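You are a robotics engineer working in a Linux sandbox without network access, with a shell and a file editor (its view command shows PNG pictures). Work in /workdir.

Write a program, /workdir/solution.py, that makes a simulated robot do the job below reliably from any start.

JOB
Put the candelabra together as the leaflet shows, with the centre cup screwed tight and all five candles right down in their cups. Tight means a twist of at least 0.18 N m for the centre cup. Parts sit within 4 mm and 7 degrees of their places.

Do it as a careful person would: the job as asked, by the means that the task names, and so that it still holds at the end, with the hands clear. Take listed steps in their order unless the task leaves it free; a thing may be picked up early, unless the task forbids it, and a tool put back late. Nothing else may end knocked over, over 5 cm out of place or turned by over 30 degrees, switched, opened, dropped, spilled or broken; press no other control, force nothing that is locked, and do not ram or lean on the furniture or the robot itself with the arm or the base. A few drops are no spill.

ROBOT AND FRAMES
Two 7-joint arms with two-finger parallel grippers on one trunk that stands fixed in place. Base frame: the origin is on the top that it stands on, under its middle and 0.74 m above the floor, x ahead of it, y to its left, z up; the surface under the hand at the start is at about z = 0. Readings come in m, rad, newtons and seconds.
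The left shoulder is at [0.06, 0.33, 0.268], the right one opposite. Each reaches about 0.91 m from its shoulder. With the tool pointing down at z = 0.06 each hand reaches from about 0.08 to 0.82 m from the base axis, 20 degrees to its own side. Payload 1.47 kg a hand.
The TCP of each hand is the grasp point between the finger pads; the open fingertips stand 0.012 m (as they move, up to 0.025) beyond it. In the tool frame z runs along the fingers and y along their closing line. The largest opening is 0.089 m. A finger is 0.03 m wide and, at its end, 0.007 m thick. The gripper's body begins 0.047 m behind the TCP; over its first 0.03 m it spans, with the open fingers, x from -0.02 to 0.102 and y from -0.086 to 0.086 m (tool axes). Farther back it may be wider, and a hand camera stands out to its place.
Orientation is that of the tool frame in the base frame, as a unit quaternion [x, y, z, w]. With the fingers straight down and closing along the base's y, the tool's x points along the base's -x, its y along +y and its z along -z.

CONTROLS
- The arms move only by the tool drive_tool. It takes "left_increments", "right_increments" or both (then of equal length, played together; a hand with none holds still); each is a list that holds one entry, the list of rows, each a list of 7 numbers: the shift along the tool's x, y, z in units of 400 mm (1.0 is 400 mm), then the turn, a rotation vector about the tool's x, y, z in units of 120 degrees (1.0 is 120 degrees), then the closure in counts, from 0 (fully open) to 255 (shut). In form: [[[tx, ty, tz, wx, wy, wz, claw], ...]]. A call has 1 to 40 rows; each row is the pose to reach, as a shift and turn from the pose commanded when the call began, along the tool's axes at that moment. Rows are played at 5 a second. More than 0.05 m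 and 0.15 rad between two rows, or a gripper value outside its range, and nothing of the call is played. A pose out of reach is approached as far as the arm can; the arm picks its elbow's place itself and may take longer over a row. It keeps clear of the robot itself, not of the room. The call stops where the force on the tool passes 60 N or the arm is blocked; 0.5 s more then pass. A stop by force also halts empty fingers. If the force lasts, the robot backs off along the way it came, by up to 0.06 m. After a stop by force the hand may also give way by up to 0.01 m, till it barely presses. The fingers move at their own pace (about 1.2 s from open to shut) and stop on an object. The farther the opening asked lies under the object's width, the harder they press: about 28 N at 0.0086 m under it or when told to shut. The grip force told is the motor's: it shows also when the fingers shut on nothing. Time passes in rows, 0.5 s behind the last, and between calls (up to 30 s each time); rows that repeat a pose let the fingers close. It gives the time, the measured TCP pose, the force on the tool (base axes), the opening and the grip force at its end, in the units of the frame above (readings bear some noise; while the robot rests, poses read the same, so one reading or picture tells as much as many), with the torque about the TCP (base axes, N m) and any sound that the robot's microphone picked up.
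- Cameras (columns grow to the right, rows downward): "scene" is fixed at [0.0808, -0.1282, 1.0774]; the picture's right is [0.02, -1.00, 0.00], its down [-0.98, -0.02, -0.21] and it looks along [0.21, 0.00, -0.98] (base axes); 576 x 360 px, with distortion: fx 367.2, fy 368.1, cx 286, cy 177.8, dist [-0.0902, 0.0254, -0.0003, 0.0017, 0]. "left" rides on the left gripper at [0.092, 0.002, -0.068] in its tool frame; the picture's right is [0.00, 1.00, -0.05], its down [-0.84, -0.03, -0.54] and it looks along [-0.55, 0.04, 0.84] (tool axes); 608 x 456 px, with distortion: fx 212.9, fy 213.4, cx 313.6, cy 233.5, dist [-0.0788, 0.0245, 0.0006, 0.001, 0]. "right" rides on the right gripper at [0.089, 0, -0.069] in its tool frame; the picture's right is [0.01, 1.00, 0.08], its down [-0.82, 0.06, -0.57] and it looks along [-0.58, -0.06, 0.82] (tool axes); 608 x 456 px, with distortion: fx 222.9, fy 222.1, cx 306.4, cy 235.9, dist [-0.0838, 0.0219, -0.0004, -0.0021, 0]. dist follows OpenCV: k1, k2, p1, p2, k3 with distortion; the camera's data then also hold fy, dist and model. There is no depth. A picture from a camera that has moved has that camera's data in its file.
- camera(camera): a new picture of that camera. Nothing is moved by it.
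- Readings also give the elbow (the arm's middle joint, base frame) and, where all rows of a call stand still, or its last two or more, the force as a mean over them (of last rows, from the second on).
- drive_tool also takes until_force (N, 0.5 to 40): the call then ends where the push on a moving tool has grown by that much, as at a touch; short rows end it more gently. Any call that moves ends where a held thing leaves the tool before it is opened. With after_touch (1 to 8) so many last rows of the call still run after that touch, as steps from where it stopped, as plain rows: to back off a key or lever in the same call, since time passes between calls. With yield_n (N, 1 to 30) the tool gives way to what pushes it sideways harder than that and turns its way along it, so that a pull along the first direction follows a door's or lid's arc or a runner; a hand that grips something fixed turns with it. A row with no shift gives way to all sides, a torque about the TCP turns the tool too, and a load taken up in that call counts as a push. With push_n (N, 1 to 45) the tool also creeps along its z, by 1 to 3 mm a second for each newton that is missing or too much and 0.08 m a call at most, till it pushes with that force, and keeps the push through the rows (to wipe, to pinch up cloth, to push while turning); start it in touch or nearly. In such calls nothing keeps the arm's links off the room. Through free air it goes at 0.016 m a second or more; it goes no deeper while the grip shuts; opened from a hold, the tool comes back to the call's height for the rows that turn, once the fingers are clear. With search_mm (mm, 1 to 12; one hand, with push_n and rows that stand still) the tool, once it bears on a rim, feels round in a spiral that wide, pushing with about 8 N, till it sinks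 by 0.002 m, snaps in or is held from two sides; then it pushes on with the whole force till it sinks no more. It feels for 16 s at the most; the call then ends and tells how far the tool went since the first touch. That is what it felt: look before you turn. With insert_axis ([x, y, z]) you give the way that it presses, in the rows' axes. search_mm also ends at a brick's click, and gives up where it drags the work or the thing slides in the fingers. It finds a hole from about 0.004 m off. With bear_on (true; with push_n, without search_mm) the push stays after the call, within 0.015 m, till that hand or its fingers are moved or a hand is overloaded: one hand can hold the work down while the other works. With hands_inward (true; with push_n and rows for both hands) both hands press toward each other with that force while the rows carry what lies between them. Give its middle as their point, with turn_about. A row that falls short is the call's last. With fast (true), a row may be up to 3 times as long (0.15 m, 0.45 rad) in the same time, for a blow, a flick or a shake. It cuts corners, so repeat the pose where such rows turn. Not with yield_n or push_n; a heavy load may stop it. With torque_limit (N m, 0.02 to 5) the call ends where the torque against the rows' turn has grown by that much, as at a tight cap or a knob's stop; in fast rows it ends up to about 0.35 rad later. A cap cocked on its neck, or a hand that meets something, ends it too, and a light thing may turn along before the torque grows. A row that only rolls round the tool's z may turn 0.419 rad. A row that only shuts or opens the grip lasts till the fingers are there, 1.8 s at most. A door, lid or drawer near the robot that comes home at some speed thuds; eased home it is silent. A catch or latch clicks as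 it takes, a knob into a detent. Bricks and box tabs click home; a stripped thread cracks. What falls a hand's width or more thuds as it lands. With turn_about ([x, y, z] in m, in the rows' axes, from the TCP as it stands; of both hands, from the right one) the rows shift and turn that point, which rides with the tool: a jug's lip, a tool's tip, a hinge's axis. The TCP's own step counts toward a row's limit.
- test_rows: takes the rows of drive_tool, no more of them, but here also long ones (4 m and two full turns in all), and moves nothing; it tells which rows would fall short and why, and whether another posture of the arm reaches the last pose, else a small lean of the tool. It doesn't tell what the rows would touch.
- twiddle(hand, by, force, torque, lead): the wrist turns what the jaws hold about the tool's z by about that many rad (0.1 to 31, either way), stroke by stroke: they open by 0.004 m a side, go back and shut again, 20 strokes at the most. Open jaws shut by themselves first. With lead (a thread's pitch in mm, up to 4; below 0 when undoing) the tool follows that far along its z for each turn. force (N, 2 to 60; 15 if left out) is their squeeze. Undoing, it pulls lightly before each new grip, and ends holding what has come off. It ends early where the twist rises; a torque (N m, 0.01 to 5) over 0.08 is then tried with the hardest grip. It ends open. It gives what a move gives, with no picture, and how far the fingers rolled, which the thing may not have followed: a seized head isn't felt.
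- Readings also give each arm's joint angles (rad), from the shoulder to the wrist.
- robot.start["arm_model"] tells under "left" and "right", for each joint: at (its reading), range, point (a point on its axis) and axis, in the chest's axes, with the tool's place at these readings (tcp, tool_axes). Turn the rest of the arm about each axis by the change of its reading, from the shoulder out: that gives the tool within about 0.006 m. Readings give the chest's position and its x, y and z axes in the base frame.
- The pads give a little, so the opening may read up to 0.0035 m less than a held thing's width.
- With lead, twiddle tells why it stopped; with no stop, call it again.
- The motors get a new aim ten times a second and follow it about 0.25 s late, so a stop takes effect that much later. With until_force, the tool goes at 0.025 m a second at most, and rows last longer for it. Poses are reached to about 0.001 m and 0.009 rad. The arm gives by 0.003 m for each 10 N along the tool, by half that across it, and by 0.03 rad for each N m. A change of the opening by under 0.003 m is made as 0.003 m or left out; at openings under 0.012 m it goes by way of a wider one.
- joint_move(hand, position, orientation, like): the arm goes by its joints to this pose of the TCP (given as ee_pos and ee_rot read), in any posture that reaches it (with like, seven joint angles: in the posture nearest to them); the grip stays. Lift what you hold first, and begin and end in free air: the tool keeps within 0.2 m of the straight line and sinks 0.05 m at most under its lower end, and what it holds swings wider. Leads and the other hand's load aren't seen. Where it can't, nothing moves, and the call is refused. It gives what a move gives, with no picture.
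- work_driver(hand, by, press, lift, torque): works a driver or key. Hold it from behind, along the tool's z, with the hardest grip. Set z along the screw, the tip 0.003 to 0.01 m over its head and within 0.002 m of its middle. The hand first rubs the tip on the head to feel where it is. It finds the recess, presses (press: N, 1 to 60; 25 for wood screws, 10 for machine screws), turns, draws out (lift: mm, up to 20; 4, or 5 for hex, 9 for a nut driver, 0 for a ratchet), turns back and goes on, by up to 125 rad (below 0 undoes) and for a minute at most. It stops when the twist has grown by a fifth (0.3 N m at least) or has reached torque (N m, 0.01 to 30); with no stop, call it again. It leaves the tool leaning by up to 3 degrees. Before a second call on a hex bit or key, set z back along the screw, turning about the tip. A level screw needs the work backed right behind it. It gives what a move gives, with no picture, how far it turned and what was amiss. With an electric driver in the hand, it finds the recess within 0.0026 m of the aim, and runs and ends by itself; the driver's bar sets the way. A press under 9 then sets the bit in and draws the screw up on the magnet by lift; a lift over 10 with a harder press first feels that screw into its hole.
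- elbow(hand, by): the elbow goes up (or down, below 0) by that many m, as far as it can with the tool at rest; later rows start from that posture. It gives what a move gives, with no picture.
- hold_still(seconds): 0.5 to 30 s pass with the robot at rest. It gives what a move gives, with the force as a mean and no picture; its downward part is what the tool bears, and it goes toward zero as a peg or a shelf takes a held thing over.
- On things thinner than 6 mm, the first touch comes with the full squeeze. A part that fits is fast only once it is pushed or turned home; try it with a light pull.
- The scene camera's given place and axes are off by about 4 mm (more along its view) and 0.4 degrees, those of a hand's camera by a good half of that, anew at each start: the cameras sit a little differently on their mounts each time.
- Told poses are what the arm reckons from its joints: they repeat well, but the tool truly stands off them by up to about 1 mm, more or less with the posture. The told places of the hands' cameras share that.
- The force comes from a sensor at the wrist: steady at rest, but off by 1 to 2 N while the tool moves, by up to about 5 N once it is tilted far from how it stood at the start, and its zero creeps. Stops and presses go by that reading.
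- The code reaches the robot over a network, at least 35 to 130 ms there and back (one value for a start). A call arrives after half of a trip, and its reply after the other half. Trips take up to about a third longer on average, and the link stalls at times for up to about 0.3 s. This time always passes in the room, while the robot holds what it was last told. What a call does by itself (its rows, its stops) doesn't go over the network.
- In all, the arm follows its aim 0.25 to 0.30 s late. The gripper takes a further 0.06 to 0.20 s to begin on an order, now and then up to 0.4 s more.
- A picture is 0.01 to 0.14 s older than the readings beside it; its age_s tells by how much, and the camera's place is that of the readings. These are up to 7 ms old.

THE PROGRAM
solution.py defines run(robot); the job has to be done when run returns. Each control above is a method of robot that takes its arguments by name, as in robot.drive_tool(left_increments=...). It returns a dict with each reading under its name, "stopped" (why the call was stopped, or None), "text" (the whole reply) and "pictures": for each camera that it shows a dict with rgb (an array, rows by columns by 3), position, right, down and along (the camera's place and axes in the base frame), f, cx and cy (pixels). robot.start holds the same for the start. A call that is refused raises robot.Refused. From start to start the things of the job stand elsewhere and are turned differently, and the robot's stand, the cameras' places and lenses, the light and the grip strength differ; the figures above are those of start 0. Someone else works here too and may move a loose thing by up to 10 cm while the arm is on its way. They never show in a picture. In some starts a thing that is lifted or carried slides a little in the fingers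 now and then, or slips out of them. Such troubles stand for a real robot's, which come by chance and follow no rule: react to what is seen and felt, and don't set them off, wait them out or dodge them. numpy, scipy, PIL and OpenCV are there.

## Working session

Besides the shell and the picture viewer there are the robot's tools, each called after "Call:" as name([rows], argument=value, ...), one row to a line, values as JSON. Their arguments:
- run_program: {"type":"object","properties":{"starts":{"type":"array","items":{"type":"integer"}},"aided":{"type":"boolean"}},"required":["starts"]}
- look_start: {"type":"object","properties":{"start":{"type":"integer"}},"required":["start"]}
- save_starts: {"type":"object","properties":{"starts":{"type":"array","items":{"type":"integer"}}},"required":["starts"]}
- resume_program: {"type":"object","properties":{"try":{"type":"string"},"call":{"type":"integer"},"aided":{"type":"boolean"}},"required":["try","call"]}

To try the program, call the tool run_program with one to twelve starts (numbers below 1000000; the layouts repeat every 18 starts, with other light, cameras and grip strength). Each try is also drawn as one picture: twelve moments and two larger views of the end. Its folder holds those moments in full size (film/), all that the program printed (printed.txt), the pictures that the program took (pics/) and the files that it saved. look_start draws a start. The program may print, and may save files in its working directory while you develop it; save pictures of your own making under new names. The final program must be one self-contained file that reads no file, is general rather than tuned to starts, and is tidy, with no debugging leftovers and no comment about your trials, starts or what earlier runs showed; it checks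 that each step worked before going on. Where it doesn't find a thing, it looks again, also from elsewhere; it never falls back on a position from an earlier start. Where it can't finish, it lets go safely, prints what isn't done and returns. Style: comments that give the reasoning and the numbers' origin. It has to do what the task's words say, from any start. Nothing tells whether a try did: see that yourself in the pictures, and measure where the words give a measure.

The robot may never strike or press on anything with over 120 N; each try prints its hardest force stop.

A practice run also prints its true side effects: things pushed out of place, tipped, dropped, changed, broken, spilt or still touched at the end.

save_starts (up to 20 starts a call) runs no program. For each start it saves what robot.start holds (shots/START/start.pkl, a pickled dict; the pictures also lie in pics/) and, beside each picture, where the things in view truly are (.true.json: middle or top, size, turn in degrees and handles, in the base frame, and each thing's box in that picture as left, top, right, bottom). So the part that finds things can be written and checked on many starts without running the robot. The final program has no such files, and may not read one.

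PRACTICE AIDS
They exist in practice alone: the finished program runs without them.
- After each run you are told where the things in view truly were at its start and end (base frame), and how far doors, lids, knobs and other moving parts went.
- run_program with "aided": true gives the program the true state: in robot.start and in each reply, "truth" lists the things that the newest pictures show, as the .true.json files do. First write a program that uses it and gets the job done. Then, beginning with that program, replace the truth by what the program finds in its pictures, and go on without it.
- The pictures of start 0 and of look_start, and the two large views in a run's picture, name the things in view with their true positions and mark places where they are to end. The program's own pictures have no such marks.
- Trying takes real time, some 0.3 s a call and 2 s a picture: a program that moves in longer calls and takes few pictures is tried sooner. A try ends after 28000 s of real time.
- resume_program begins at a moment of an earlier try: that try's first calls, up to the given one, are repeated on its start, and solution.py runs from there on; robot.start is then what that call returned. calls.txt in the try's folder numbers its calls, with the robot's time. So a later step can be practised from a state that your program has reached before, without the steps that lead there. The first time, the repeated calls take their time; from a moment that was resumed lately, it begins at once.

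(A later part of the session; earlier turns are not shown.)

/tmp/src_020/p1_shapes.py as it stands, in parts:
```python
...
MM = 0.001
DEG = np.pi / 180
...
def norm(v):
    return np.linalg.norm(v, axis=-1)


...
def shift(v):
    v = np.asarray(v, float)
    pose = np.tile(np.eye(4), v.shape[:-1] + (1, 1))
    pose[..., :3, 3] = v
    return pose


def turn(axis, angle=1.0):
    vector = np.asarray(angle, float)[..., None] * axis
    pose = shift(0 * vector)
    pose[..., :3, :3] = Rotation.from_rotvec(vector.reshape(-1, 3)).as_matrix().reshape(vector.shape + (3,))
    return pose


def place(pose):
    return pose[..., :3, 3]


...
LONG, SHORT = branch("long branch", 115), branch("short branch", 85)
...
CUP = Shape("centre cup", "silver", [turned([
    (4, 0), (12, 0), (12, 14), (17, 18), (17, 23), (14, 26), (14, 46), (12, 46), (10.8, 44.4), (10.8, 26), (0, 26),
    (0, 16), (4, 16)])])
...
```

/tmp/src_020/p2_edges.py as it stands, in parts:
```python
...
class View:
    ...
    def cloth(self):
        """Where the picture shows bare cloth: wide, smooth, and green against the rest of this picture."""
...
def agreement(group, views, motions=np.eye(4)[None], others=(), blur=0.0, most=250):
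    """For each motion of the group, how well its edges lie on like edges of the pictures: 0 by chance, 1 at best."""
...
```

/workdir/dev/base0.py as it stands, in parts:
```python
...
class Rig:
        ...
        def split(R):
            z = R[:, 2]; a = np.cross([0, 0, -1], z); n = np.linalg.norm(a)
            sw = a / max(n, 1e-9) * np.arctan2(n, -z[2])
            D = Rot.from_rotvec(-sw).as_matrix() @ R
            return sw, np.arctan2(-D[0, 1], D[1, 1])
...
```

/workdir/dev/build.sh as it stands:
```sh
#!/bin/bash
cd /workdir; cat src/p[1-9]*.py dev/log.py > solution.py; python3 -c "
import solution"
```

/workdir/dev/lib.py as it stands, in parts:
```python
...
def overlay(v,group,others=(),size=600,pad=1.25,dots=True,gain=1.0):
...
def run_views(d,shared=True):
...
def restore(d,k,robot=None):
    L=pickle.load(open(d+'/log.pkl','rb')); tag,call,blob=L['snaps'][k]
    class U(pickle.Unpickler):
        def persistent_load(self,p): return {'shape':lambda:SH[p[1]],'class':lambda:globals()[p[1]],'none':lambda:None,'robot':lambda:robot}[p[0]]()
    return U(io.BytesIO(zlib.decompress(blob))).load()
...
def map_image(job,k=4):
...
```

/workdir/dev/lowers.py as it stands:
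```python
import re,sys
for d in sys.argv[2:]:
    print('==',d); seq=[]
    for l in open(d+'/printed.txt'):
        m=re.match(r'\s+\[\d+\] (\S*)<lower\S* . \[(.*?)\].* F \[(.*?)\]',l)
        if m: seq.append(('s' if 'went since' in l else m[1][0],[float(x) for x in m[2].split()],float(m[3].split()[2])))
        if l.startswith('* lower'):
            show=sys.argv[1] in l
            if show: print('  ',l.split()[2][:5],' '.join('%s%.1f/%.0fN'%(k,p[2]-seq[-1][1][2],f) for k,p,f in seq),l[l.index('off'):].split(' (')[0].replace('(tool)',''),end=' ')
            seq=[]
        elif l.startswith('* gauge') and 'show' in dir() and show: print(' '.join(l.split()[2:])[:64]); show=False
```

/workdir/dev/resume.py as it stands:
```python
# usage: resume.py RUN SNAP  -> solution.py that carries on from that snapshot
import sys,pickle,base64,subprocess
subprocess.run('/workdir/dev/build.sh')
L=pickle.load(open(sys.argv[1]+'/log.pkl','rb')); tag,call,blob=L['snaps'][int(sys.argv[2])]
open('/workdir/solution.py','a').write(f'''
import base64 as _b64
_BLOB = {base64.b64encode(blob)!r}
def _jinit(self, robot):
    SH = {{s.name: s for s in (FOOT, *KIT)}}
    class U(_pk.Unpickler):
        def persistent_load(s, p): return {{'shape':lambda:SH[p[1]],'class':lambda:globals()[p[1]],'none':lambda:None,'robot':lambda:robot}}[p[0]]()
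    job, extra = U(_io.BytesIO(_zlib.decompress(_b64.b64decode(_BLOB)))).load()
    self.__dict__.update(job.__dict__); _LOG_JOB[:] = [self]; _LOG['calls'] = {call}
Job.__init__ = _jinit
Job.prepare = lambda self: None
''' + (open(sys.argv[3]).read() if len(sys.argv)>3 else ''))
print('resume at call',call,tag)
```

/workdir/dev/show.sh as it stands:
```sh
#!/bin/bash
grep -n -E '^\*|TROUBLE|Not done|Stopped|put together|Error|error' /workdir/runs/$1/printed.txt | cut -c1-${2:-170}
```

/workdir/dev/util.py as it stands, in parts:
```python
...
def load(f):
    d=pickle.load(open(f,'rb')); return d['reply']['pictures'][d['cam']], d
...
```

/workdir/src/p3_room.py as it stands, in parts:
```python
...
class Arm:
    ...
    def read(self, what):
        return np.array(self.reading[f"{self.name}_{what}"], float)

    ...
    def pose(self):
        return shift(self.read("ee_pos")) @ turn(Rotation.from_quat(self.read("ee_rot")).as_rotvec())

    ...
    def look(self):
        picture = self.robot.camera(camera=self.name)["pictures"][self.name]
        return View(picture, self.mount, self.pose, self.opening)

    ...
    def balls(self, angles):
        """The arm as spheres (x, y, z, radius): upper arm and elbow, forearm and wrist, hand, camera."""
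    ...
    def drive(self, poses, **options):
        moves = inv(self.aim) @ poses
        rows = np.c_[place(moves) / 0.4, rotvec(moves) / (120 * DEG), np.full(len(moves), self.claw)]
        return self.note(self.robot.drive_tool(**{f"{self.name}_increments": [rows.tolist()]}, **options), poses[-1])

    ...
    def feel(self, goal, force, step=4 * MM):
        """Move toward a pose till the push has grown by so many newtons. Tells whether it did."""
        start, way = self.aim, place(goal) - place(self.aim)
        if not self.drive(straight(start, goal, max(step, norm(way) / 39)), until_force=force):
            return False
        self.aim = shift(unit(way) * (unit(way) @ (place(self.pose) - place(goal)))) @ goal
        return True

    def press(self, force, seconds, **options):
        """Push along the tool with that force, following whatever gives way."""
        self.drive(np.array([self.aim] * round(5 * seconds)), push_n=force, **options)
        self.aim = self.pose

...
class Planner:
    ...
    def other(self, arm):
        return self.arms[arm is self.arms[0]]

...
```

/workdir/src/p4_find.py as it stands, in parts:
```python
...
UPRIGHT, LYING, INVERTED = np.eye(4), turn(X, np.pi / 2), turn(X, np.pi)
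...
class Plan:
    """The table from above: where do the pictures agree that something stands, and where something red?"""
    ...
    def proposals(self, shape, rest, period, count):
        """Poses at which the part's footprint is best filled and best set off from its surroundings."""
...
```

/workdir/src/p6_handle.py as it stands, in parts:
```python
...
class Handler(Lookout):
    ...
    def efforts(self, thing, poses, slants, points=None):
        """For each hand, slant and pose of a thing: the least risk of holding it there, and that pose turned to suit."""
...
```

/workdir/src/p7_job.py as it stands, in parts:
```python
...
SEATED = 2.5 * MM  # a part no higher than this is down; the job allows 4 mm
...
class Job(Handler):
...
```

```bash
cd /workdir && cat > /tmp/x.py <<'E'
_N=[0]
def _lower(self, arm, seat, home):
    def rise(): return (place(arm.pose) - place(home))[2]
    def tell(tag):
        tr = arm.look().truth
        c = min([t for t in tr if t['name']=='red candle'], key=lambda t: norm(seat.part.middle - t['centre']))
        print('* X', tag, 'rise %.1f' % (rise()*1000), arm.read('ft_force'), arm.read('moment'), c['centre'], c['tilt'], c['yaw'], [(t['name'][:5], t['centre'], t['tilt']) for t in tr if t['name'] in ('centre cup',)])
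    arm.feel(shift(-4 * MM * Z) @ home, 3, step=1.5 * MM); tell('touch')
    _N[0] += 1
    if _N[0] == 2:
        arm.press(12, 3); tell('12')
        for k in range(2):
            arm.drive(arm.aim @ turn(Z, 10 * DEG * np.sin(np.arange(1, 25) * np.pi / 4)), push_n=12); arm.aim = arm.pose; tell('twist')
    for push in (10, 13, 16, 18, 20, 23, 26, 30, 35):
        if rise() > 1.5 * MM:
            arm.press(push, 2); tell(push)
    return rise() < SEATED
Job.lower = _lower
E
python3 dev/resume.py runs/021_start12 18 /tmp/x.py; sed -n 395,402p runs/021_start12/calls.txt
```

```text
resume at call 399 advance
395 907.4 s joint_move
396 909.9 s joint_move
397 913.3 s joint_move
398 915.8 s joint_move
399 915.9 s camera
400 919.1 s drive_tool
401 920.5 s joint_move
402 920.6 s camera
```

Call:
resume_program(try="021_start12", call=399, aided=true)

```text
start 12: the program ran to its end; ended at 1253 s after 195 calls; force stops 0; side effects: none; picture: runs/022_start12/film.png
truly, at the start (base frame, m): long branch middle [0.626, 0.25, 0.018], turned -146.0 degrees; spacer bead middle [0.521, 0.395, 0.008], turned 9.0 degrees; short branch middle [0.415, -0.139, 0.018], turned -76.0 degrees; drip pan middle [0.245, 0.12, 0.002], turned 137.0 degrees; drip pan middle [0.482, 0.513, 0.002], turned -172.0 degrees; drip pan middle [0.589, 0.46, 0.002], turned 114.0 degrees; drip pan middle [0.396, 0.289, 0.002], turned 19.0 degrees; red candle middle [0.276, 0.016, 0.051], turned -144.0 degrees; red candle middle [0.233, -0.025, 0.051], turned 92.0 degrees; red candle middle [0.189, -0.066, 0.051], turned -163.0 degrees; red candle middle [0.296, -0.048, 0.051], turned -42.0 degrees; red candle middle [0.252, -0.089, 0.051], turned 98.0 degrees;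 centre cup middle [0.43, 0.011, 0.02], turned -134.0 degrees; candelabra foot middle [0.406, 0.147, 0.077], turned -70.0 degrees; candle holder block middle [0.253, -0.047, 0.009], turned -137.0 degrees; wax taper tin middle [0.454, -0.362, 0.063], turned -82.0 degrees
truly, at the end (base frame, m): long branch middle [0.407, 0.14, 0.112], turned -72.0 degrees; spacer bead middle [0.407, 0.14, 0.118], turned -63.0 degrees; short branch middle [0.407, 0.14, 0.15], turned 18.0 degrees; drip pan middle [0.371, 0.249, 0.115], turned 110.0 degrees; drip pan middle [0.326, 0.115, 0.153], turned -110.0 degrees; drip pan middle [0.487, 0.167, 0.153], turned -29.0 degrees; drip pan middle [0.443, 0.031, 0.115], turned -140.0 degrees; red candle middle [0.441, 0.034, 0.172], turned -39.0 degrees; red candle middle [0.488, 0.166, 0.202], turned 67.0 degrees; red candle middle [0.407, 0.14, 0.222], turned 83.0 degrees; red candle middle [0.371, 0.249, 0.164], turned -157.0 degrees; red candle middle [0.327, 0.114, 0.202], turned 70.0 degrees; centre cup middle [0.407, 0.14, 0.168], turned -3.0 degrees; wax taper tin middle [0.454, -0.362, 0.063], turned -82.0 degrees; silver polish tin middle [0.363, -0.502, 0.048], turned -156.0 degrees
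                                                                                                                                                                                                                                                                                                                                                                                                                                                                                                                                                                                                                                                                                                                                                                                                                                                                                                                                                                                                                                                                                                                                                                                                                                                                                                                                                                                                                                                                                                                                                                                                                                                                                                                                                                                                                                                                                                                                                                                                                                                                                                                                                                                                                                                                                                                                                                                                                                                                                                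                                                                         
cpu 21 calls 594 views 71
```

```bash
cd /workdir; grep -E '^\* (X|gauge|plan)|TROUBLE' runs/022_start12/printed.txt | sed -e 's/  */ /g' | cut -c1-150
```

```text
* plan #8 candle left slant 0 from [0.44 0.03 0.13] to [0.44 0.03 0.11] final True (0.2s)
* X touch rise 12.6 [-0.2 -0.1 0. ] [ 0.03 -0.03 -0.04] [0.444, 0.028, 0.177] 2 -37.0 [('centr', [0.41, 0.139, 0.168], 0)]
* X 10 rise 12.4 [-3.7 1.4 10.9] [0.16 0.25 0.08] [0.444, 0.028, 0.177] 1 -37.0 [('centr', [0.41, 0.139, 0.168], 0)]
* X 13 rise 11.8 [-3.4 1.2 13.4] [0.19 0.29 0.09] [0.445, 0.027, 0.177] 1 -37.0 [('centr', [0.41, 0.138, 0.169], 0)]
* X 16 rise 11.0 [-2.3 0.8 15.4] [0.08 0.27 0.07] [0.446, 0.026, 0.176] 1 -37.0 [('centr', [0.41, 0.136, 0.169], 1)]
* X 18 rise 10.3 [-1.9 -0.3 17.7] [0.06 0.16 0.07] [0.446, 0.025, 0.175] 2 -37.0 [('centr', [0.411, 0.134, 0.17], 2)]
* X 20 rise 9.3 [-2. -1.8 19.9] [-0.11 0.16 0.06] [0.447, 0.024, 0.174] 2 -37.0 [('centr', [0.412, 0.132, 0.17], 2)]
* X 23 rise 7.0 [-0.9 -3.7 22.2] [-0.19 0.05 0.03] [0.449, 0.022, 0.172] 2 -37.0 [('centr', [0.413, 0.128, 0.172], 4)]
* X 26 rise 4.1 [ 0. -5.2 23.9] [-0.2 -0.03 0.02] [0.449, 0.021, 0.169] 2 -37.0 [('centr', [0.414, 0.126, 0.172], 4)]
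* X 30 rise 1.2 [ 0.5 -7.3 29.4] [-0.37 -0.07 0.02] [0.451, 0.019, 0.166] 3 -37.0 [('centr', [0.416, 0.122, 0.173], 6)]
* gauge candle rise -2.4 agree 0.50 err [ 2.1 -0.2 -7.8] tilt 2.5/5 (0.4s)
* plan #9 candle left slant 0 from [ 0.3 -0.05 0. ] to [0.36 0.25 0.11] final True (0.2s)
* X touch rise 17.4 [ 0. -1.2 0.1] [-0.16 0.04 0. ] [0.364, 0.246, 0.181] 0 -155.0 [('centr', [0.407, 0.138, 0.168], 0)]
* X 12 rise 16.6 [-2.6 -1.2 11.2] [-0.05 0.26 -0.03] [0.365, 0.246, 0.18] 0 -155.0 [('centr', [0.406, 0.139, 0.168], 0)]
* X twist rise 7.5 [-0.5 0. 10.1] [0.08 0.12 0.12] [0.366, 0.246, 0.171] 0 -155.0 [('centr', [0.406, 0.139, 0.168], 0)]
* X twist rise 0.1 [-2.4 -1.2 11.4] [0.05 0.21 0.08] [0.366, 0.246, 0.163] 0 -155.0 [('centr', [0.406, 0.139, 0.168], 0)]
* gauge candle rise -1.4 agree 0.65 err [ 0.3 -0.2 0.2] tilt 0.6/0 (0.3s)
* plan #10 candle left slant 0 from [ 0.23 -0.03 0. ] to [0.49 0.17 0.15] final True (0.2s)
* X touch rise 16.9 [0. 0. 0.6] [0.01 0.04 0.01] [0.486, 0.168, 0.218] 0 66.0 [('centr', [0.406, 0.139, 0.168], 0)]
* X 10 rise 16.7 [-3.5 -0.1 10.1] [0.06 0.28 0.02] [0.486, 0.168, 0.218] 0 66.0 [('centr', [0.406, 0.139, 0.168], 0)]
* X 13 rise 16.7 [-4.5 0.4 13.1] [0.05 0.37 0.02] [0.487, 0.167, 0.218] 0 66.0 [('centr', [0.406, 0.139, 0.169], 0)]
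* X 16 rise 16.6 [-4.4 0.7 15.8] [0.06 0.3 0.01] [0.487, 0.167, 0.218] 0 66.0 [('centr', [0.407, 0.139, 0.169], 0)]
* X 18 rise 16.0 [-3.7 0.8 17.7] [0.14 0.27 0. ] [0.488, 0.167, 0.217] 0 66.0 [('centr', [0.407, 0.14, 0.169], 1)]
* X 20 rise 12.6 [-3.3 1.6 19.9] [ 0.17 0.33 -0.03] [0.49, 0.167, 0.214] 0 66.0 [('centr', [0.409, 0.14, 0.169], 1)]
* X 23 rise 11.9 [-2.5 2.2 22.5] [ 0.14 0.32 -0.05] [0.49, 0.167, 0.213] 1 66.0 [('centr', [0.41, 0.14, 0.17], 1)]
* X 26 rise 8.5 [-2.6 1.7 24.6] [ 0.18 0.26 -0.03] [0.491, 0.167, 0.21] 1 66.0 [('centr', [0.41, 0.141, 0.17], 1)]
* X 30 rise -0.3 [-3. 2.7 28.7] [ 0.2 0.39 -0.07] [0.492, 0.167, 0.201] 1 66.0 [('centr', [0.411, 0.141, 0.17], 2)]
 TROUBLE the left hand was held up [snap 11]
* gauge candle rise -0.0 agree 0.59 err [-0.2 -0.1 0.2] tilt 0.8/0 (1.0s)
* plan #11 candle left slant 0 from [ 0.25 -0.09 0. ] to [0.32 0.12 0.15] final True (0.2s)
* X touch rise 17.6 [-0.3 0.1 -0.6] [0.07 0.04 0. ] [0.326, 0.116, 0.219] 0 70.0 [('centr', [0.406, 0.141, 0.168], 0)]
* X 10 rise 17.1 [-5.1 2.8 10.1] [0.24 0.37 0.01] [0.326, 0.115, 0.218] 0 70.0 [('centr', [0.406, 0.141, 0.168], 0)]
* X 13 rise 17.1 [-4.3 2. 12.5] [0.2 0.36 0.01] [0.326, 0.115, 0.218] 0 70.0 [('centr', [0.406, 0.141, 0.168], 0)]
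* X 16 rise 12.7 [-5. 2. 15.8] [0.22 0.37 0. ] [0.326, 0.115, 0.214] 1 70.0 [('centr', [0.406, 0.141, 0.168], 0)]
* X 18 rise 11.1 [-5.2 2.4 17.1] [0.25 0.4 0.02] [0.326, 0.115, 0.212] 1 70.0 [('centr', [0.406, 0.141, 0.168], 0)]
* X 20 rise 5.7 [-4.1 3.2 17.2] [0.25 0.29 0.01] [0.326, 0.115, 0.207] 1 70.0 [('centr', [0.406, 0.141, 0.168], 0)]
* X 23 rise 0.4 [-6.7 3.2 23.5] [0.31 0.3 0.04] [0.326, 0.114, 0.201] 1 70.0 [('centr', [0.406, 0.141, 0.168], 0)]
 TROUBLE the left hand was held up [snap 15]
* gauge candle rise -1.6 agree 0.62 err [ 0.1 -0.4 0.2] tilt 1.2/1 (1.0s)
* plan #12 candle left slant 0 from [ 0.19 -0.07 0. ] to [0.41 0.14 0.17] final True (0.2s)
* X touch rise 16.3 [0.1 0.6 0.1] [0.11 0.01 0. ] [0.406, 0.14, 0.239] 0 83.0 [('centr', [0.406, 0.141, 0.168], 0)]
* X 10 rise 15.9 [-2.2 4.1 10.2] [ 0.34 0.2 -0.01] [0.406, 0.14, 0.238] 1 83.0 [('centr', [0.406, 0.141, 0.168], 0)]
* X 13 rise 15.4 [-3.2 3.8 12.8] [ 0.43 0.21 -0.01] [0.407, 0.14, 0.237] 1 83.0 [('centr', [0.407, 0.141, 0.168], 0)]
* X 16 rise 13.9 [-4. 3.5 15.1] [0.39 0.28 0. ] [0.407, 0.14, 0.236] 1 83.0 [('centr', [0.407, 0.141, 0.168], 0)]
* X 18 rise 13.1 [-4.7 4.1 17.7] [ 0.37 0.32 -0.02] [0.407, 0.14, 0.235] 1 83.0 [('centr', [0.407, 0.141, 0.168], 0)]
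* X 20 rise 12.6 [-5.9 4.5 19.8] [ 0.41 0.37 -0.02] [0.407, 0.14, 0.235] 1 83.0 [('centr', [0.407, 0.141, 0.168], 0)]
* X 23 rise 11.7 [-6.5 4.9 21.8] [ 0.47 0.49 -0.02] [0.407, 0.14, 0.234] 1 83.0 [('centr', [0.407, 0.14, 0.168], 0)]
* X 26 rise 10.0 [-8.3 5.9 25.2] [ 0.47 0.5 -0.02] [0.407, 0.139, 0.232] 1 83.0 [('centr', [0.407, 0.14, 0.168], 0)]
* X 30 rise -0.7 [-9.2 6.8 27.1] [ 0.45 0.54 -0.01] [0.408, 0.139, 0.222] 1 83.0 [('centr', [0.407, 0.14, 0.168], 0)]
 TROUBLE the left hand was held up [snap 19]
* gauge candle rise -1.3 agree 0.73 err [ 0.7 -0.8 0.2] tilt 1.3/1 (1.0s)
* gauge candle rise -0.6 agree 0.58 err [-0.9 -0.9 -7.9] tilt 3.9/5 (1.1s)
* gauge candle rise -1.9 agree 0.73 err [0.7 1. 0.2] tilt 0.4/0 (1.0s)
* gauge candle rise -1.1 agree 0.66 err [ 0.7 -0.1 0.2] tilt 0.6/0 (1.1s)
* gauge candle rise -1.9 agree 0.68 err [0.2 0. 0.2] tilt 0.9/1 (1.1s)
* gauge candle rise -0.7 agree 0.67 err [ 0.7 -0.8 0.2] tilt 1.2/1 (1.1s)
```

```bash
cd /workdir && dev/show.sh 021_start6 140 | grep -v -E 'track foot|sight_post|rehearse' | cut -d: -f2- | sed -n 11,72p
```

```text
* find long branch err [ 1.  -0.8  1.2] yaw -0.2 tilt 0.0/0; short branch err [ 0.4 -1.3  1.2] yaw -1.0 tilt 0.0/0; drip pan err [ 2.  -
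* ==== set_aside centre cup after call 91 [snap 0]
* plan #3 centre cup right slant 90 from [0.24 0.08 0.01] to [0.16 0.18 0.01] final False (4.4s)
* track centre cup 0.51 err [ 0.1 -0.6  0.7] tilt 90.0/90 (0.1s)
* sight_held centre cup agree 0.50 moved [ 1.3 -0.  -0.5] [ 0.5 -1.3  0. ] err [ 0.7 -0.9  1.4] tilt 91.3/90 (0.1s)
* ==== set_aside centre cup after call 105 [snap 1]
* plan #3 centre cup right slant 62 from [0.16 0.18 0.01] to [ 0.18  0.12 -0.01] final False (2.4s)
* track centre cup 0.44 err [ 0.8 -0.5  0.7] tilt 90.0/90 (0.1s)
* sight_held centre cup agree 0.65 moved [-0.6 -0.4  0.1] [0.7 0.2 0. ] err [0.5 0.2 1.4] tilt 0.7/1 (0.1s)
* ==== advance long branch after call 120 [snap 2]
  TROUBLE neither hand gets at the long branch [snap 3]
* ==== recover long branch after call 120 [snap 4]
* candidates long branch [0.52, 0.15, 0.07, 0.04] (2.6s)
* find long branch err [-1.1 -0.3  1.2] yaw -0.2 tilt 0.0/0 (2.9s)
* ==== advance long branch after call 144 [snap 5]
* plan #0 long branch left slant 22 from [ 0.67  0.14 -0.01] to [ 0.5   0.56 -0.01] final False (3.0s)
* track long branch 0.72 err [ 0.4 -0.2  1.2] yaw -0.7 tilt 0.0/0 (0.1s)
* sight_held long branch agree 0.74 moved [-0.1  0.6 -0. ] [0.6 0.5 0.1] err [ 1.4 -0.4  0.6] yaw 0.2 tilt 0.8/0 (0.3s)
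* ==== advance long branch after call 164 [snap 6]
* plan #0 long branch left slant 0 from [ 0.5   0.56 -0.01] to [0.39 0.09 0.09] final True (0.1s)
* track long branch 0.75 err [ 1.1 -0.3  1.2] yaw 0.1 tilt 0.0/0 (0.1s)
  TROUBLE the long branch slipped out of the left hand [snap 7]
* ==== recover long branch after call 172 [snap 8]
* candidates long branch [0.57, 0.15, 0.15, 0.09] (2.9s)
* find long branch err [-0.3  0.5  1.2] yaw -0.6 tilt 0.0/0 (3.1s)
* ==== advance long branch after call 188 [snap 9]
* plan #0 long branch left slant 0 from [ 0.54  0.45 -0.01] to [0.39 0.09 0.09] final True (0.1s)
* track long branch 0.74 err [0.6 0.  1.2] yaw -0.6 tilt 0.0/0 (0.1s)
* sight_held long branch agree 0.57 moved [-0.5  0.3  0. ] [-0.  -0.1  0. ] err [-0.2 -0.9  0.6] yaw -0.3 tilt 0.2/0 (0.3s)
* lower long branch True calls 3 off(tool) [-0.5  0.4 -0.3] (0.0s)
* gauge long branch rise -0.2 agree 0.58 err [-0.1 -0.8  1.2] yaw -0.4 tilt 0.0/0 (0.2s)
* ==== advance bead after call 205 [snap 10]
* plan #1 bead left slant 0 from [ 0.56  0.24 -0.01] to [0.39 0.09 0.1 ] final True (0.2s)
* track bead 0.86 err [-0.1 -0.3  1.2] tilt 0.0/0 (0.0s)
* sight_held bead agree 0.87 moved [-1.7 -0.2  0. ] [ 0.1 -0.8  0. ] err [ 0.2 -1.4  0.9] tilt 0.7/0 (0.1s)
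* lower bead True calls 3 off(tool) [-0.3 -0.3 -1.3] (0.0s)
* gauge bead rise -0.6 agree 0.74 err [ 0.1 -0.5  1.2] tilt 0.0/0 (0.2s)
* ==== advance short branch after call 222 [snap 11]
* plan #2 short branch left slant 0 from [ 0.36 -0.26 -0.01] to [0.39 0.09 0.12] final True (0.1s)
* track short branch 0.70 err [-0.7 -0.4  1.2] yaw -0.5 tilt 0.0/0 (0.1s)
  TROUBLE the short branch slipped out of the left hand [snap 12]
* ==== recover short branch after call 231 [snap 13]
* candidates short branch [0.13, 0.07, 0.08, 0.1] (2.3s)
* track short branch 0.08 err [228.9 180.7   1.2] yaw 11.8 tilt 0.0/0 (0.2s)
* candidates short branch [0.12, 0.09, 0.0, 0.07] (2.8s)
* track short branch 0.06 err [212.1  27.1   1.2] yaw 3.8 tilt 0.0/0 (0.2s)
* candidates short branch [0.38, 0.14, 0.07, 0.1] (3.4s)
* find short branch err [-1.5  0.   1.2] yaw 0.4 tilt 0.0/0 (4.0s)
* ==== advance short branch after call 351 [snap 14]
* plan #2 short branch right slant -30 from [ 0.42 -0.12 -0.01] to [ 0.34 -0.2  -0.01] final False (4.2s)
* track short branch 0.47 err [-0.   0.1  1.2] yaw 0.1 tilt 0.0/0 (0.1s)
  TROUBLE the right hand met something on its way to the short branch [snap 15]
* ==== recover short branch after call 360 [snap 16]
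* candidates short branch [0.12, 0.1, 0.13, 0.1] (2.1s)
* track short branch 0.03 err [217.5  42.9   1.2] yaw 11.8 tilt 0.0/0 (0.2s)
* candidates short branch [0.42, 0.09, 0.07, 0.07] (3.0s)
* find short branch err [ 1.2 -1.6  1.2] yaw -0.4 tilt 0.0/0 (3.7s)
* ==== advance short branch after call 425 [snap 17]
* plan #2 short branch left slant -22 from [ 0.42 -0.12 -0.01] to [ 0.58  0.2  -0.01] final False (4.3s)
* track short branch 0.49 err [ 0.5 -0.4  1.2] yaw -0.1 tilt 0.0/0 (0.1s)
  TROUBLE the left hand met something on its way to the short branch [snap 18]
* ==== recover short branch after call 432 [snap 19]
```

```bash
cd /workdir && dev/show.sh 021_start3 140 | grep -v -E 'track foot|sight_post|candidates' | cut -d: -f2- | head -22; cat > /tmp/a.py <<'E'
exec(open('dev/lib.py').read())
L=pickle.load(open('runs/021_start3/log.pkl','rb'))
job,_=restore('runs/021_start3',len(L['snaps'])-1)
print(job.arms[1].range.T, job.arms[1].pivots, job.arms[1].axes, job.arms[1].rest)
cv2.imwrite('/tmp/o.png',map_image(job))
cup=[t for t in job.things if t.shape is CUP][0]
S=np.array([0,22,-22,30,-30,-40,42,55,62])*DEG
job.mishaps=0
print(job.efforts(cup,cup.pose[None],S)[0][...,0])
E
python3 /tmp/a.py
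```

```text
  TROUBLE no free way for the left hand [snap 0]
  TROUBLE no free way for the right hand [snap 1]
  TROUBLE no free way for the right hand [snap 2]
  TROUBLE no free way for the right hand [snap 3]
  TROUBLE no free way for the right hand [snap 4]
* find foot err [-2.  -1.5 -4. ] yaw -29.0 tilt 0.0/0 (1.1s)
* calibrate left [-1.06  1.34 -6.66] [ 0.22  0.22 -0.37] right [-0.44  0.72 -0.51] [-0.09 -0.22  0.18] level -1.2 foot err [-0.2 -0.  -0.
* identify centre cup 0.59 err [ 0.6 -0.2 -0.7] tilt 180.0/0 (2.5s)
* find long branch err [0.  0.  0.3] yaw 1.0 tilt 0.0/0; short branch err [-1.  -1.5  0.3] yaw -0.2 tilt 0.0/0; drip pan err [-0.  -1.  
* rehearse [1.25, 0.37, 0.11, 18.12, 10.93, 0.12, 0.11, 0.14, 0.9, 0.39, 0.63, 0.24, 0.28] (4.9s)
* rehearse [1.25, 0.23, 0.11, 18.12, 10.96, 0.05, 0.11, 0.14, 0.9, 0.39, 0.63, 0.24, 0.28] (5.4s)
* ==== set_aside centre cup after call 94 [snap 5]
  TROUBLE neither hand gets at the centre cup [snap 6]
* ==== recover centre cup after call 94 [snap 7]
* identify centre cup 0.59 err [ 0.6 -0.5  0.3] tilt 0.0/0 (2.7s)
* find centre cup err [ 0.6 -0.5  0.3] tilt 0.0/0 (6.4s)
* ==== set_aside centre cup after call 127 [snap 8]
* plan #3 centre cup left slant 22 from [ 0.27 -0.4  -0.  ] to [ 0.38 -0.04 -0.  ] final False (5.9s)
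* track centre cup 0.04 err [40.8 -0.9  0.3] tilt 0.0/0 (0.1s)
  TROUBLE the centre cup is not where it was [snap 9]
* ==== recover centre cup after call 130 [snap 10]
* identify centre cup 0.66 err [ 0.  -0.5  0.3] tilt 0.0/0 (2.6s)
[[-3.05 -2.02 -3.05 -0.05 -3.05 -1.66 -3.05]
 [ 3.05  2.06  3.05  3.16  3.05  3.11  3.05]] [[ 0.06 -0.33  0.27]
 [ 0.06 -0.33  0.27]
 [ 0.06 -0.25  0.55]
 [ 0.06 -0.3   0.56]
 [ 0.07 -0.65  0.53]
 [ 0.07 -0.65  0.53]
 [ 0.07 -0.73  0.44]] [[ 0.    0.    1.  ]
 [ 1.    0.04  0.  ]
 [-0.01  0.26  0.97]
 [ 1.    0.02  0.01]
 [ 0.02 -0.95 -0.31]
 [ 1.    0.02 -0.  ]
 [-0.    0.   -1.  ]] [-1.53 -0.26 -0.02  2.14 -0.01  1.26  1.6 ]
[[32.02 12.02 12.05 11.38 11.4   0.51  1.32 11.27 11.58]
 [77.44 14.13 12.76 12.64 12.12 11.08 11.46 11.09 11.27]]
```

View /tmp/o.png

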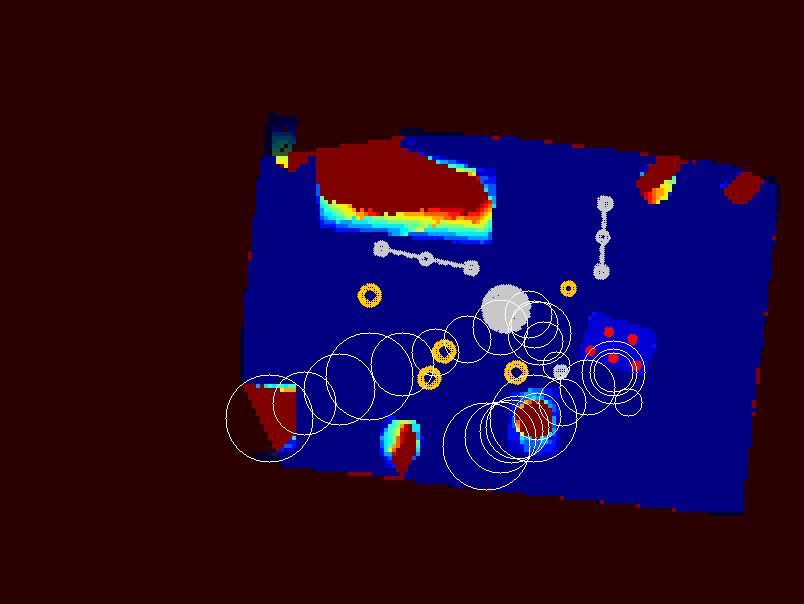

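```bash
cd /workdir && cat > /tmp/a.py <<'E'
exec(open('dev/lib.py').read())
d='runs/021_start6'
V,M,L=run_views(d,False)
job,_=restore(d,16)
vs=[v for v in V if v.entry['call']>360][2:6]; print([(v.index,v.cam) for v in vs])
br=[t for t in job.things if t.shape is SHORT][0]
plan=Plan(job.table,vs,[t for t in job.things if t is not br])
im=cv2.cvtColor((plan.solid[::-1,::-1]*255).astype(np.uint8),cv2.COLOR_GRAY2BGR)
top=np.hstack([cv2.resize(np.where(v.cloth[...,None],v.rgb//2+np.array([0,0,120],np.uint8),v.rgb)[:,:,::-1],(400,300)) for v in vs])
out=np.zeros((300+im.shape[0],1600,3),np.uint8); out[:300]=top; out[300:,:im.shape[1]]=im
for k,v in enumerate(vs[:3]): out[300:620,600+k*320:920+k*320]=overlay(v,[br],size=320,dots=False)[:,:,::-1]
cv2.imwrite('/tmp/o.png',out); print(agreement([br],vs), br.middle, place(plan.proposals(SHORT,UPRIGHT,np.pi,12)))
E
python3 /tmp/a.py
```

```text
[(108, 'right'), (109, 'right'), (110, 'right'), (111, 'right')]
[0.42] [ 0.42 -0.12  0.01] [[ 0.42 -0.12 -0.01]
 [ 0.63 -0.08 -0.01]
 [ 0.46 -0.19 -0.01]
 [ 0.   -0.41 -0.01]
 [ 0.74 -0.07 -0.01]
 [ 0.48  0.74 -0.01]
 [ 0.13 -0.54 -0.01]
 [ 0.61  0.73 -0.01]
 [ 0.07 -0.27 -0.01]
 [ 0.09 -0.09 -0.01]
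 [ 0.16 -0.05 -0.01]
 [ 0.09 -0.5  -0.01]]
```

View /tmp/o.png

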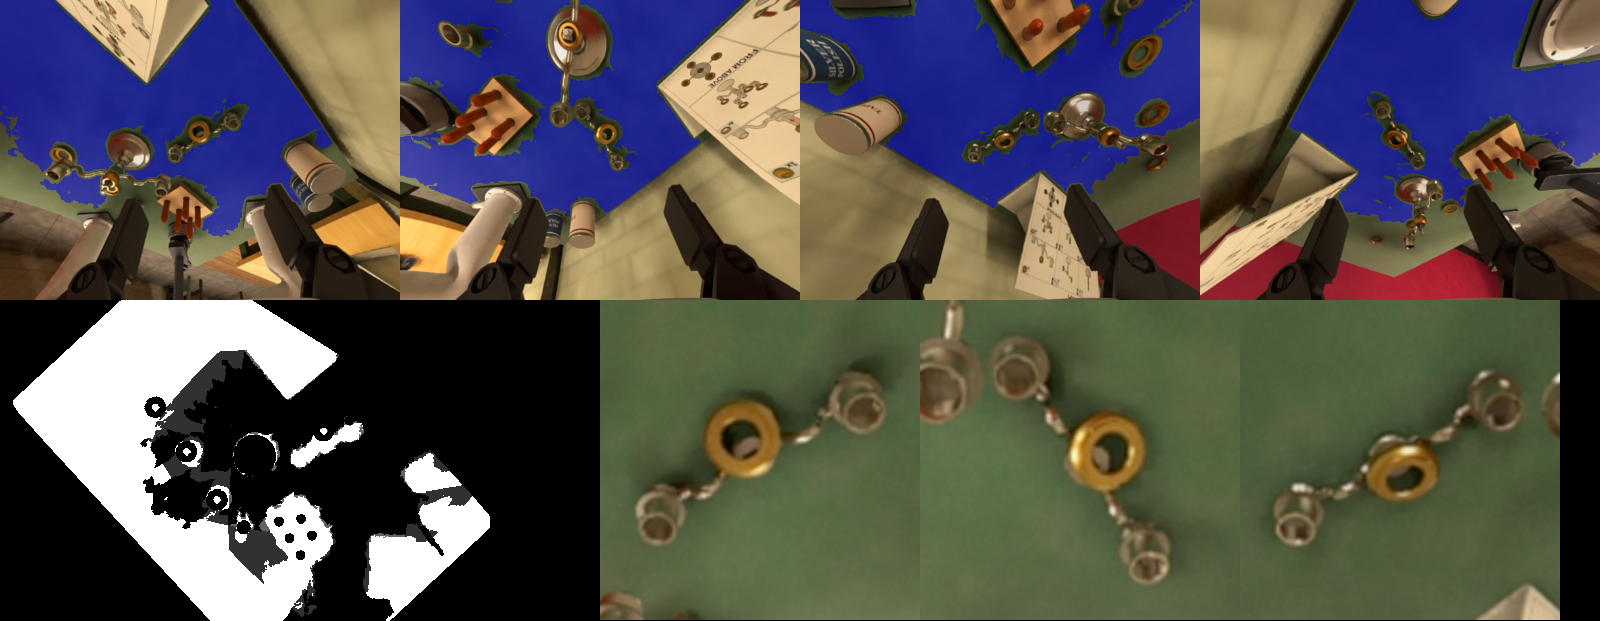

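```bash
cd /workdir && cat > /tmp/a.py <<'E'
exec(open('dev/lib.py').read())
for s in (0,5,7,9):
    d=f'runs/021_start{s}'; L=pickle.load(open(d+'/log.pkl','rb'))
    for k,(tag,call,_) in enumerate(L['snaps']):
        if 'refused' in tag:
            job,loc=restore(d,k); a=loc['self']; o=job.other(a)
            B=a.balls(loc['angles'][None])[0]; C=o.balls(o.read('joint angles')[None])[0]
            print(s,call,a.name,'from',place(a.pose),a.read('joint angles'),'to',place(loc['goal']),loc['angles'],'r %.2f'%norm((place(loc['goal'])-a.shoulder)[:2]),'gap %.2f'%(norm(B[:,None,:3]-C[:,:3])-B[:,None,3]-C[:,3]).min(), a.held and a.held.shape.name)
E
python3 /tmp/a.py | sed -e 's/  */ /g'; for p in branch bead cup pan; do python3 dev/lowers.py $p runs/021_start{0,2,5,7,8,9,10,11,12,13} | grep -E ' p[-0-9]' | sed -e 's/  */ /g' -e 's/ agree.*//' | head -14; done
```

```text
0 298 right from [ 0.24 -0.48 0.34] [-0.69 -0.86 -0. 2.4 -0. 1.59 1.6 ] to [ 0.11 -0.62 0.53] [-1.39 -0.37 -0. 1.49 -0. 2.02 0.8 ] r 0.29 gap 0.02 None
0 298 right from [ 0.24 -0.48 0.34] [-0.69 -0.86 -0. 2.4 -0. 1.59 1.6 ] to [ 0.11 -0.62 0.53] [-1.39 -0.37 -0. 1.49 -0. 2.02 0. ] r 0.29 gap 0.02 None
0 298 right from [ 0.24 -0.48 0.34] [-0.69 -0.86 -0. 2.4 -0. 1.59 1.6 ] to [ 0.11 -0.62 0.53] [-1.39 -0.37 -0. 1.49 -0. 2.02 1.6 ] r 0.29 gap 0.02 None
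5 347 right from [0.2 0.23 0.08] [ 1.32 0.54 0.01 1.75 -0.01 0.85 2.11] to [0.2 0.23 0.17] [ 1.32 0.42 0. 1.65 -0. 1.07 2.11] r 0.58 gap -0.02 drip pan
5 347 right from [0.2 0.23 0.08] [ 1.32 0.54 0.01 1.75 -0.01 0.85 2.11] to [0.2 0.23 0.17] [ 1.32 0.42 0. 1.65 -0. 1.07 2.11] r 0.58 gap -0.02 drip pan
5 348 left from [0.24 0.48 0.34] [-0.71 -0.85 0. 2.4 0. 1.6 1.59] to [0.11 0.62 0.53] [-1.4 -0.37 0. 1.49 0. 2.02 1.6 ] r 0.29 gap 0.00 None
7 466 right from [0.16 0.15 0.3 ] [ 1.08 -0.06 0.16 1.93 0.3 1.18 1.76] to [0.13 0.17 0.29] [ 1.26 -0.08 0. 2.07 0.57 0.98 1.76] r 0.51 gap 0.02 None
9 265 right from [ 0.39 -0.15 0.29] [ 0.48 -0.35 0.01 2.21 0. 1.28 1.08] to [0.17 0.16 0.17] [1.34 0.16 0. 2.01 0. 0.96 0.55] r 0.50 gap 0.02 None
9 335 right from [0.28 0.36 0.23] [ 1.23 0.96 -0.04 0.65 0.18 1.39 2.37] to [0.41 0.17 0.26] [ 0.97 0.46 0. 1.36 -0.03 1.28 0.61] r 0.61 gap 0.20 drip pan
 long f51.6/-2N p51.1/4N s37.2/-2N p10.5/-0N p0.0/8N off [-0.9 0.6 -1.3] long branch rise -0.8
 short f13.6/-0N p13.4/2N s0.0/0N off [-1.3 -0.2 -0.6] short branch rise -0.1
 long f52.5/-2N p47.6/-0N p26.8/0N p0.0/3N off [-0.8 -0.3 -0.5] long branch rise -0.7
 short f10.0/-2N p0.0/4N off [-0.8 -0.1 -0.1] short branch rise -0.8
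 long f51.5/-2N p51.7/3N s51.5/-1N p42.2/4N p12.9/-2N p0.0/9N off [-0.8 -0.5 -0.2] long branch rise -0.1
 short f13.9/0N p13.9/4N s5.2/0N p4.7/5N s0.0/1N off [ 0.5 0.8 -1.8] short branch rise 0.2
 long f52.0/-1N p14.9/-1N p0.0/7N off [-0.5 -0.8 0.5] long branch rise -0.3
 short f13.6/-1N p0.0/3N off [-0.2 -0.2 0.3] short branch rise 0.4
 long f51.6/-2N p51.4/2N s0.0/-2N off [-2.6 0.2 -0.2] long branch rise -0.6
 long f51.4/-2N p23.2/-3N p0.0/4N off [-0.4 -0.3 -0. ] long branch rise -1.0
 short f13.4/-2N p13.5/3N s0.0/-2N off [-1.2 -0.1 -0.9] short branch rise -0.6
 long f46.5/-1N p13.7/-1N p0.0/5N off [-0.5 0.3 -0.8] long branch rise -0.7
 short f12.9/-1N p0.0/4N off [-0.2 0.4 -1.1] short branch rise -0.0
 long f51.0/-3N p19.5/-3N p0.0/3N off [-0.4 -0.5 -0.5] long branch rise -0.4
 bead f14.9/-2N p0.0/6N off [-1. -0.9 -1.1] bead rise -0.8
 bead f34.1/-1N p0.0/-0N off [-0.1 -0.2 -0.3] bead rise -1.0
 bead f35.4/0N p35.3/4N s0.0/0N off [-1.1 -0. -0.5] bead rise -0.6
 bead f34.7/-1N p3.9/-1N p0.0/7N off [-0. 0.4 -0.3] bead rise -0.8
 bead f19.7/-1N p0.0/4N off [-0.3 0.1 -0.3] bead rise -0.4
 bead f35.4/-0N p35.2/6N s0.0/-0N off [-2.6 0.3 -0.1] bead rise -0.5
 bead f34.3/-1N p7.5/-1N p0.0/5N off [-0.2 -0. -0.6] bead rise -1.2
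 centr f6.5/-1N p0.0/4N off [ 0.2 -0.1 -1.3] centre cup rise 0.6
 centr f6.4/-0N p6.3/3N s0.0/0N off [ 0.7 0.3 -0.1] centre cup rise 0.4
 centr f5.8/-1N p0.0/4N off [-0.7 -0.2 -0.1] centre cup rise 1.1
 centr f5.8/-1N p0.0/5N off [-0. 0. 0.8] centre cup rise 0.8
 drip f22.1/-1N p0.0/5N off [0. 0.5 0.2] drip pan rise -0.6
 drip f21.7/-1N p0.0/4N off [-0.2 0.2 -0.7] drip pan rise 0.1
 drip f21.4/-1N p0.0/5N off [-0.2 0.3 -1. ] drip pan rise 0.5
 drip f22.6/-0N p4.2/-1N p0.0/6N off [-0.1 0.1 0.8] drip pan rise 0.8
 drip f22.0/-0N p0.0/5N off [-0.1 0.3 0.5] drip pan rise -0.1
 drip f13.5/0N p0.0/4N off [-0.1 -0.3 0.9] drip pan rise -0.6
 drip f22.4/-1N p0.0/4N off [ 0.4 -0.3 0.6] drip pan rise -0.5
 drip f21.2/-0N p0.0/-0N off [-0.5 0.5 -0.4] drip pan rise -0.2
 drip f23.8/1N p22.7/4N s0.0/1N off [-1.7 0.2 0.5] drip pan rise 0.2
 drip f22.2/-1N p0.0/4N off [-0.8 -0.5 -0.2] drip pan rise -0.8
 drip f22.9/-0N p0.0/0N off [-1.2 0.1 0.5] drip pan rise 0.4
 drip f23.1/1N p10.0/0N p0.0/6N off [ 0.3 -0.4 0.7] drip pan rise -0.3
 drip f22.2/-0N p7.7/-0N p0.0/6N off [-0.3 -0.2 0.6] drip pan rise -0.4
 drip f16.4/-1N p0.0/5N off [-0.7 -0.5 0.8] drip pan rise -0.3
```

```bash
cd /workdir && cat > dev/tight.py <<'E'
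import pickle,sys,re,numpy as np
for d in sys.argv[1:]:
    L=pickle.load(open(d+'/log.pkl','rb')); seq=[]
    for e in L['views']:
        tr={t['name']:t for t in e['truth'] or []}
        if 'centre cup' in tr and 'candelabra foot' in tr:
            c,f=tr['centre cup'],tr['candelabra foot']
            if c['centre'][2]>0.14 and np.hypot(*(np.array(c['centre'][:2])-f['centre'][:2]))<0.003: seq.append(((c['yaw']-f['yaw'])%360,f['yaw']))
    tw=[(float(re.search(r' M \[(.*?)\]',l)[1].split()[2]),float(re.search(r'\] \S+ . \[(.*?)\]',l)[1].split()[2])) for l in open(d+'/printed.txt') if re.search(r'\] (press<)?tighten<',l)]
    w=lambda a:(a+180)%360-180
    if seq: print(d[-7:],'cup turned',w(seq[0][0]-seq[1][0]),'end',w(seq[0][0]-seq[-1][0]),'foot',w(seq[0][1]-seq[1][1]),[t for t,z in tw[1:-1]],'sank %.1f'%(tw[0][1]-tw[-1][1]))
E
python3 dev/tight.py runs/021_start*
```

```text
_start0 cup turned 14.0 end 15.0 foot 0.0 [0.14, 0.17, 0.2, 0.25, 0.3] sank 0.1
start10 cup turned 21.0 end 21.0 foot 2.0 [0.14, 0.14, 0.16, 0.22, 0.22, 0.23, 0.29, 0.33] sank 0.0
start11 cup turned 18.0 end 18.0 foot 3.0 [0.12, 0.12, 0.15, 0.2, 0.18, 0.27, 0.32] sank 0.0
start12 cup turned 22.0 end 21.0 foot 4.0 [0.16, 0.16, 0.22, 0.24, 0.05, 0.21, 0.18, 0.26] sank 0.9
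start13 cup turned 13.0 end 12.0 foot 0.0 [0.18, 0.21, 0.15, 0.18, 0.22, 0.27, 0.32] sank 1.3
_start2 cup turned 14.0 end 14.0 foot 0.0 [0.11, 0.17, 0.21, 0.25, 0.31] sank 0.1
_start5 cup turned 19.0 end 19.0 foot 0.0 [0.09, 0.13, 0.15, 0.19, 0.22, 0.13, 0.25, 0.3] sank 1.3
_start7 cup turned 19.0 end 19.0 foot 0.0 [0.17, 0.21, 0.22, 0.17, 0.27, 0.26, 0.29, 0.47] sank 1.3
_start8 cup turned 15.0 end 15.0 foot 3.0 [0.15, 0.15, 0.19, 0.24, 0.25, 0.27] sank 0.2
_start9 cup turned 14.0 end 14.0 foot 1.0 [0.16, 0.18, 0.21, 0.27, 0.32] sank 0.0
```

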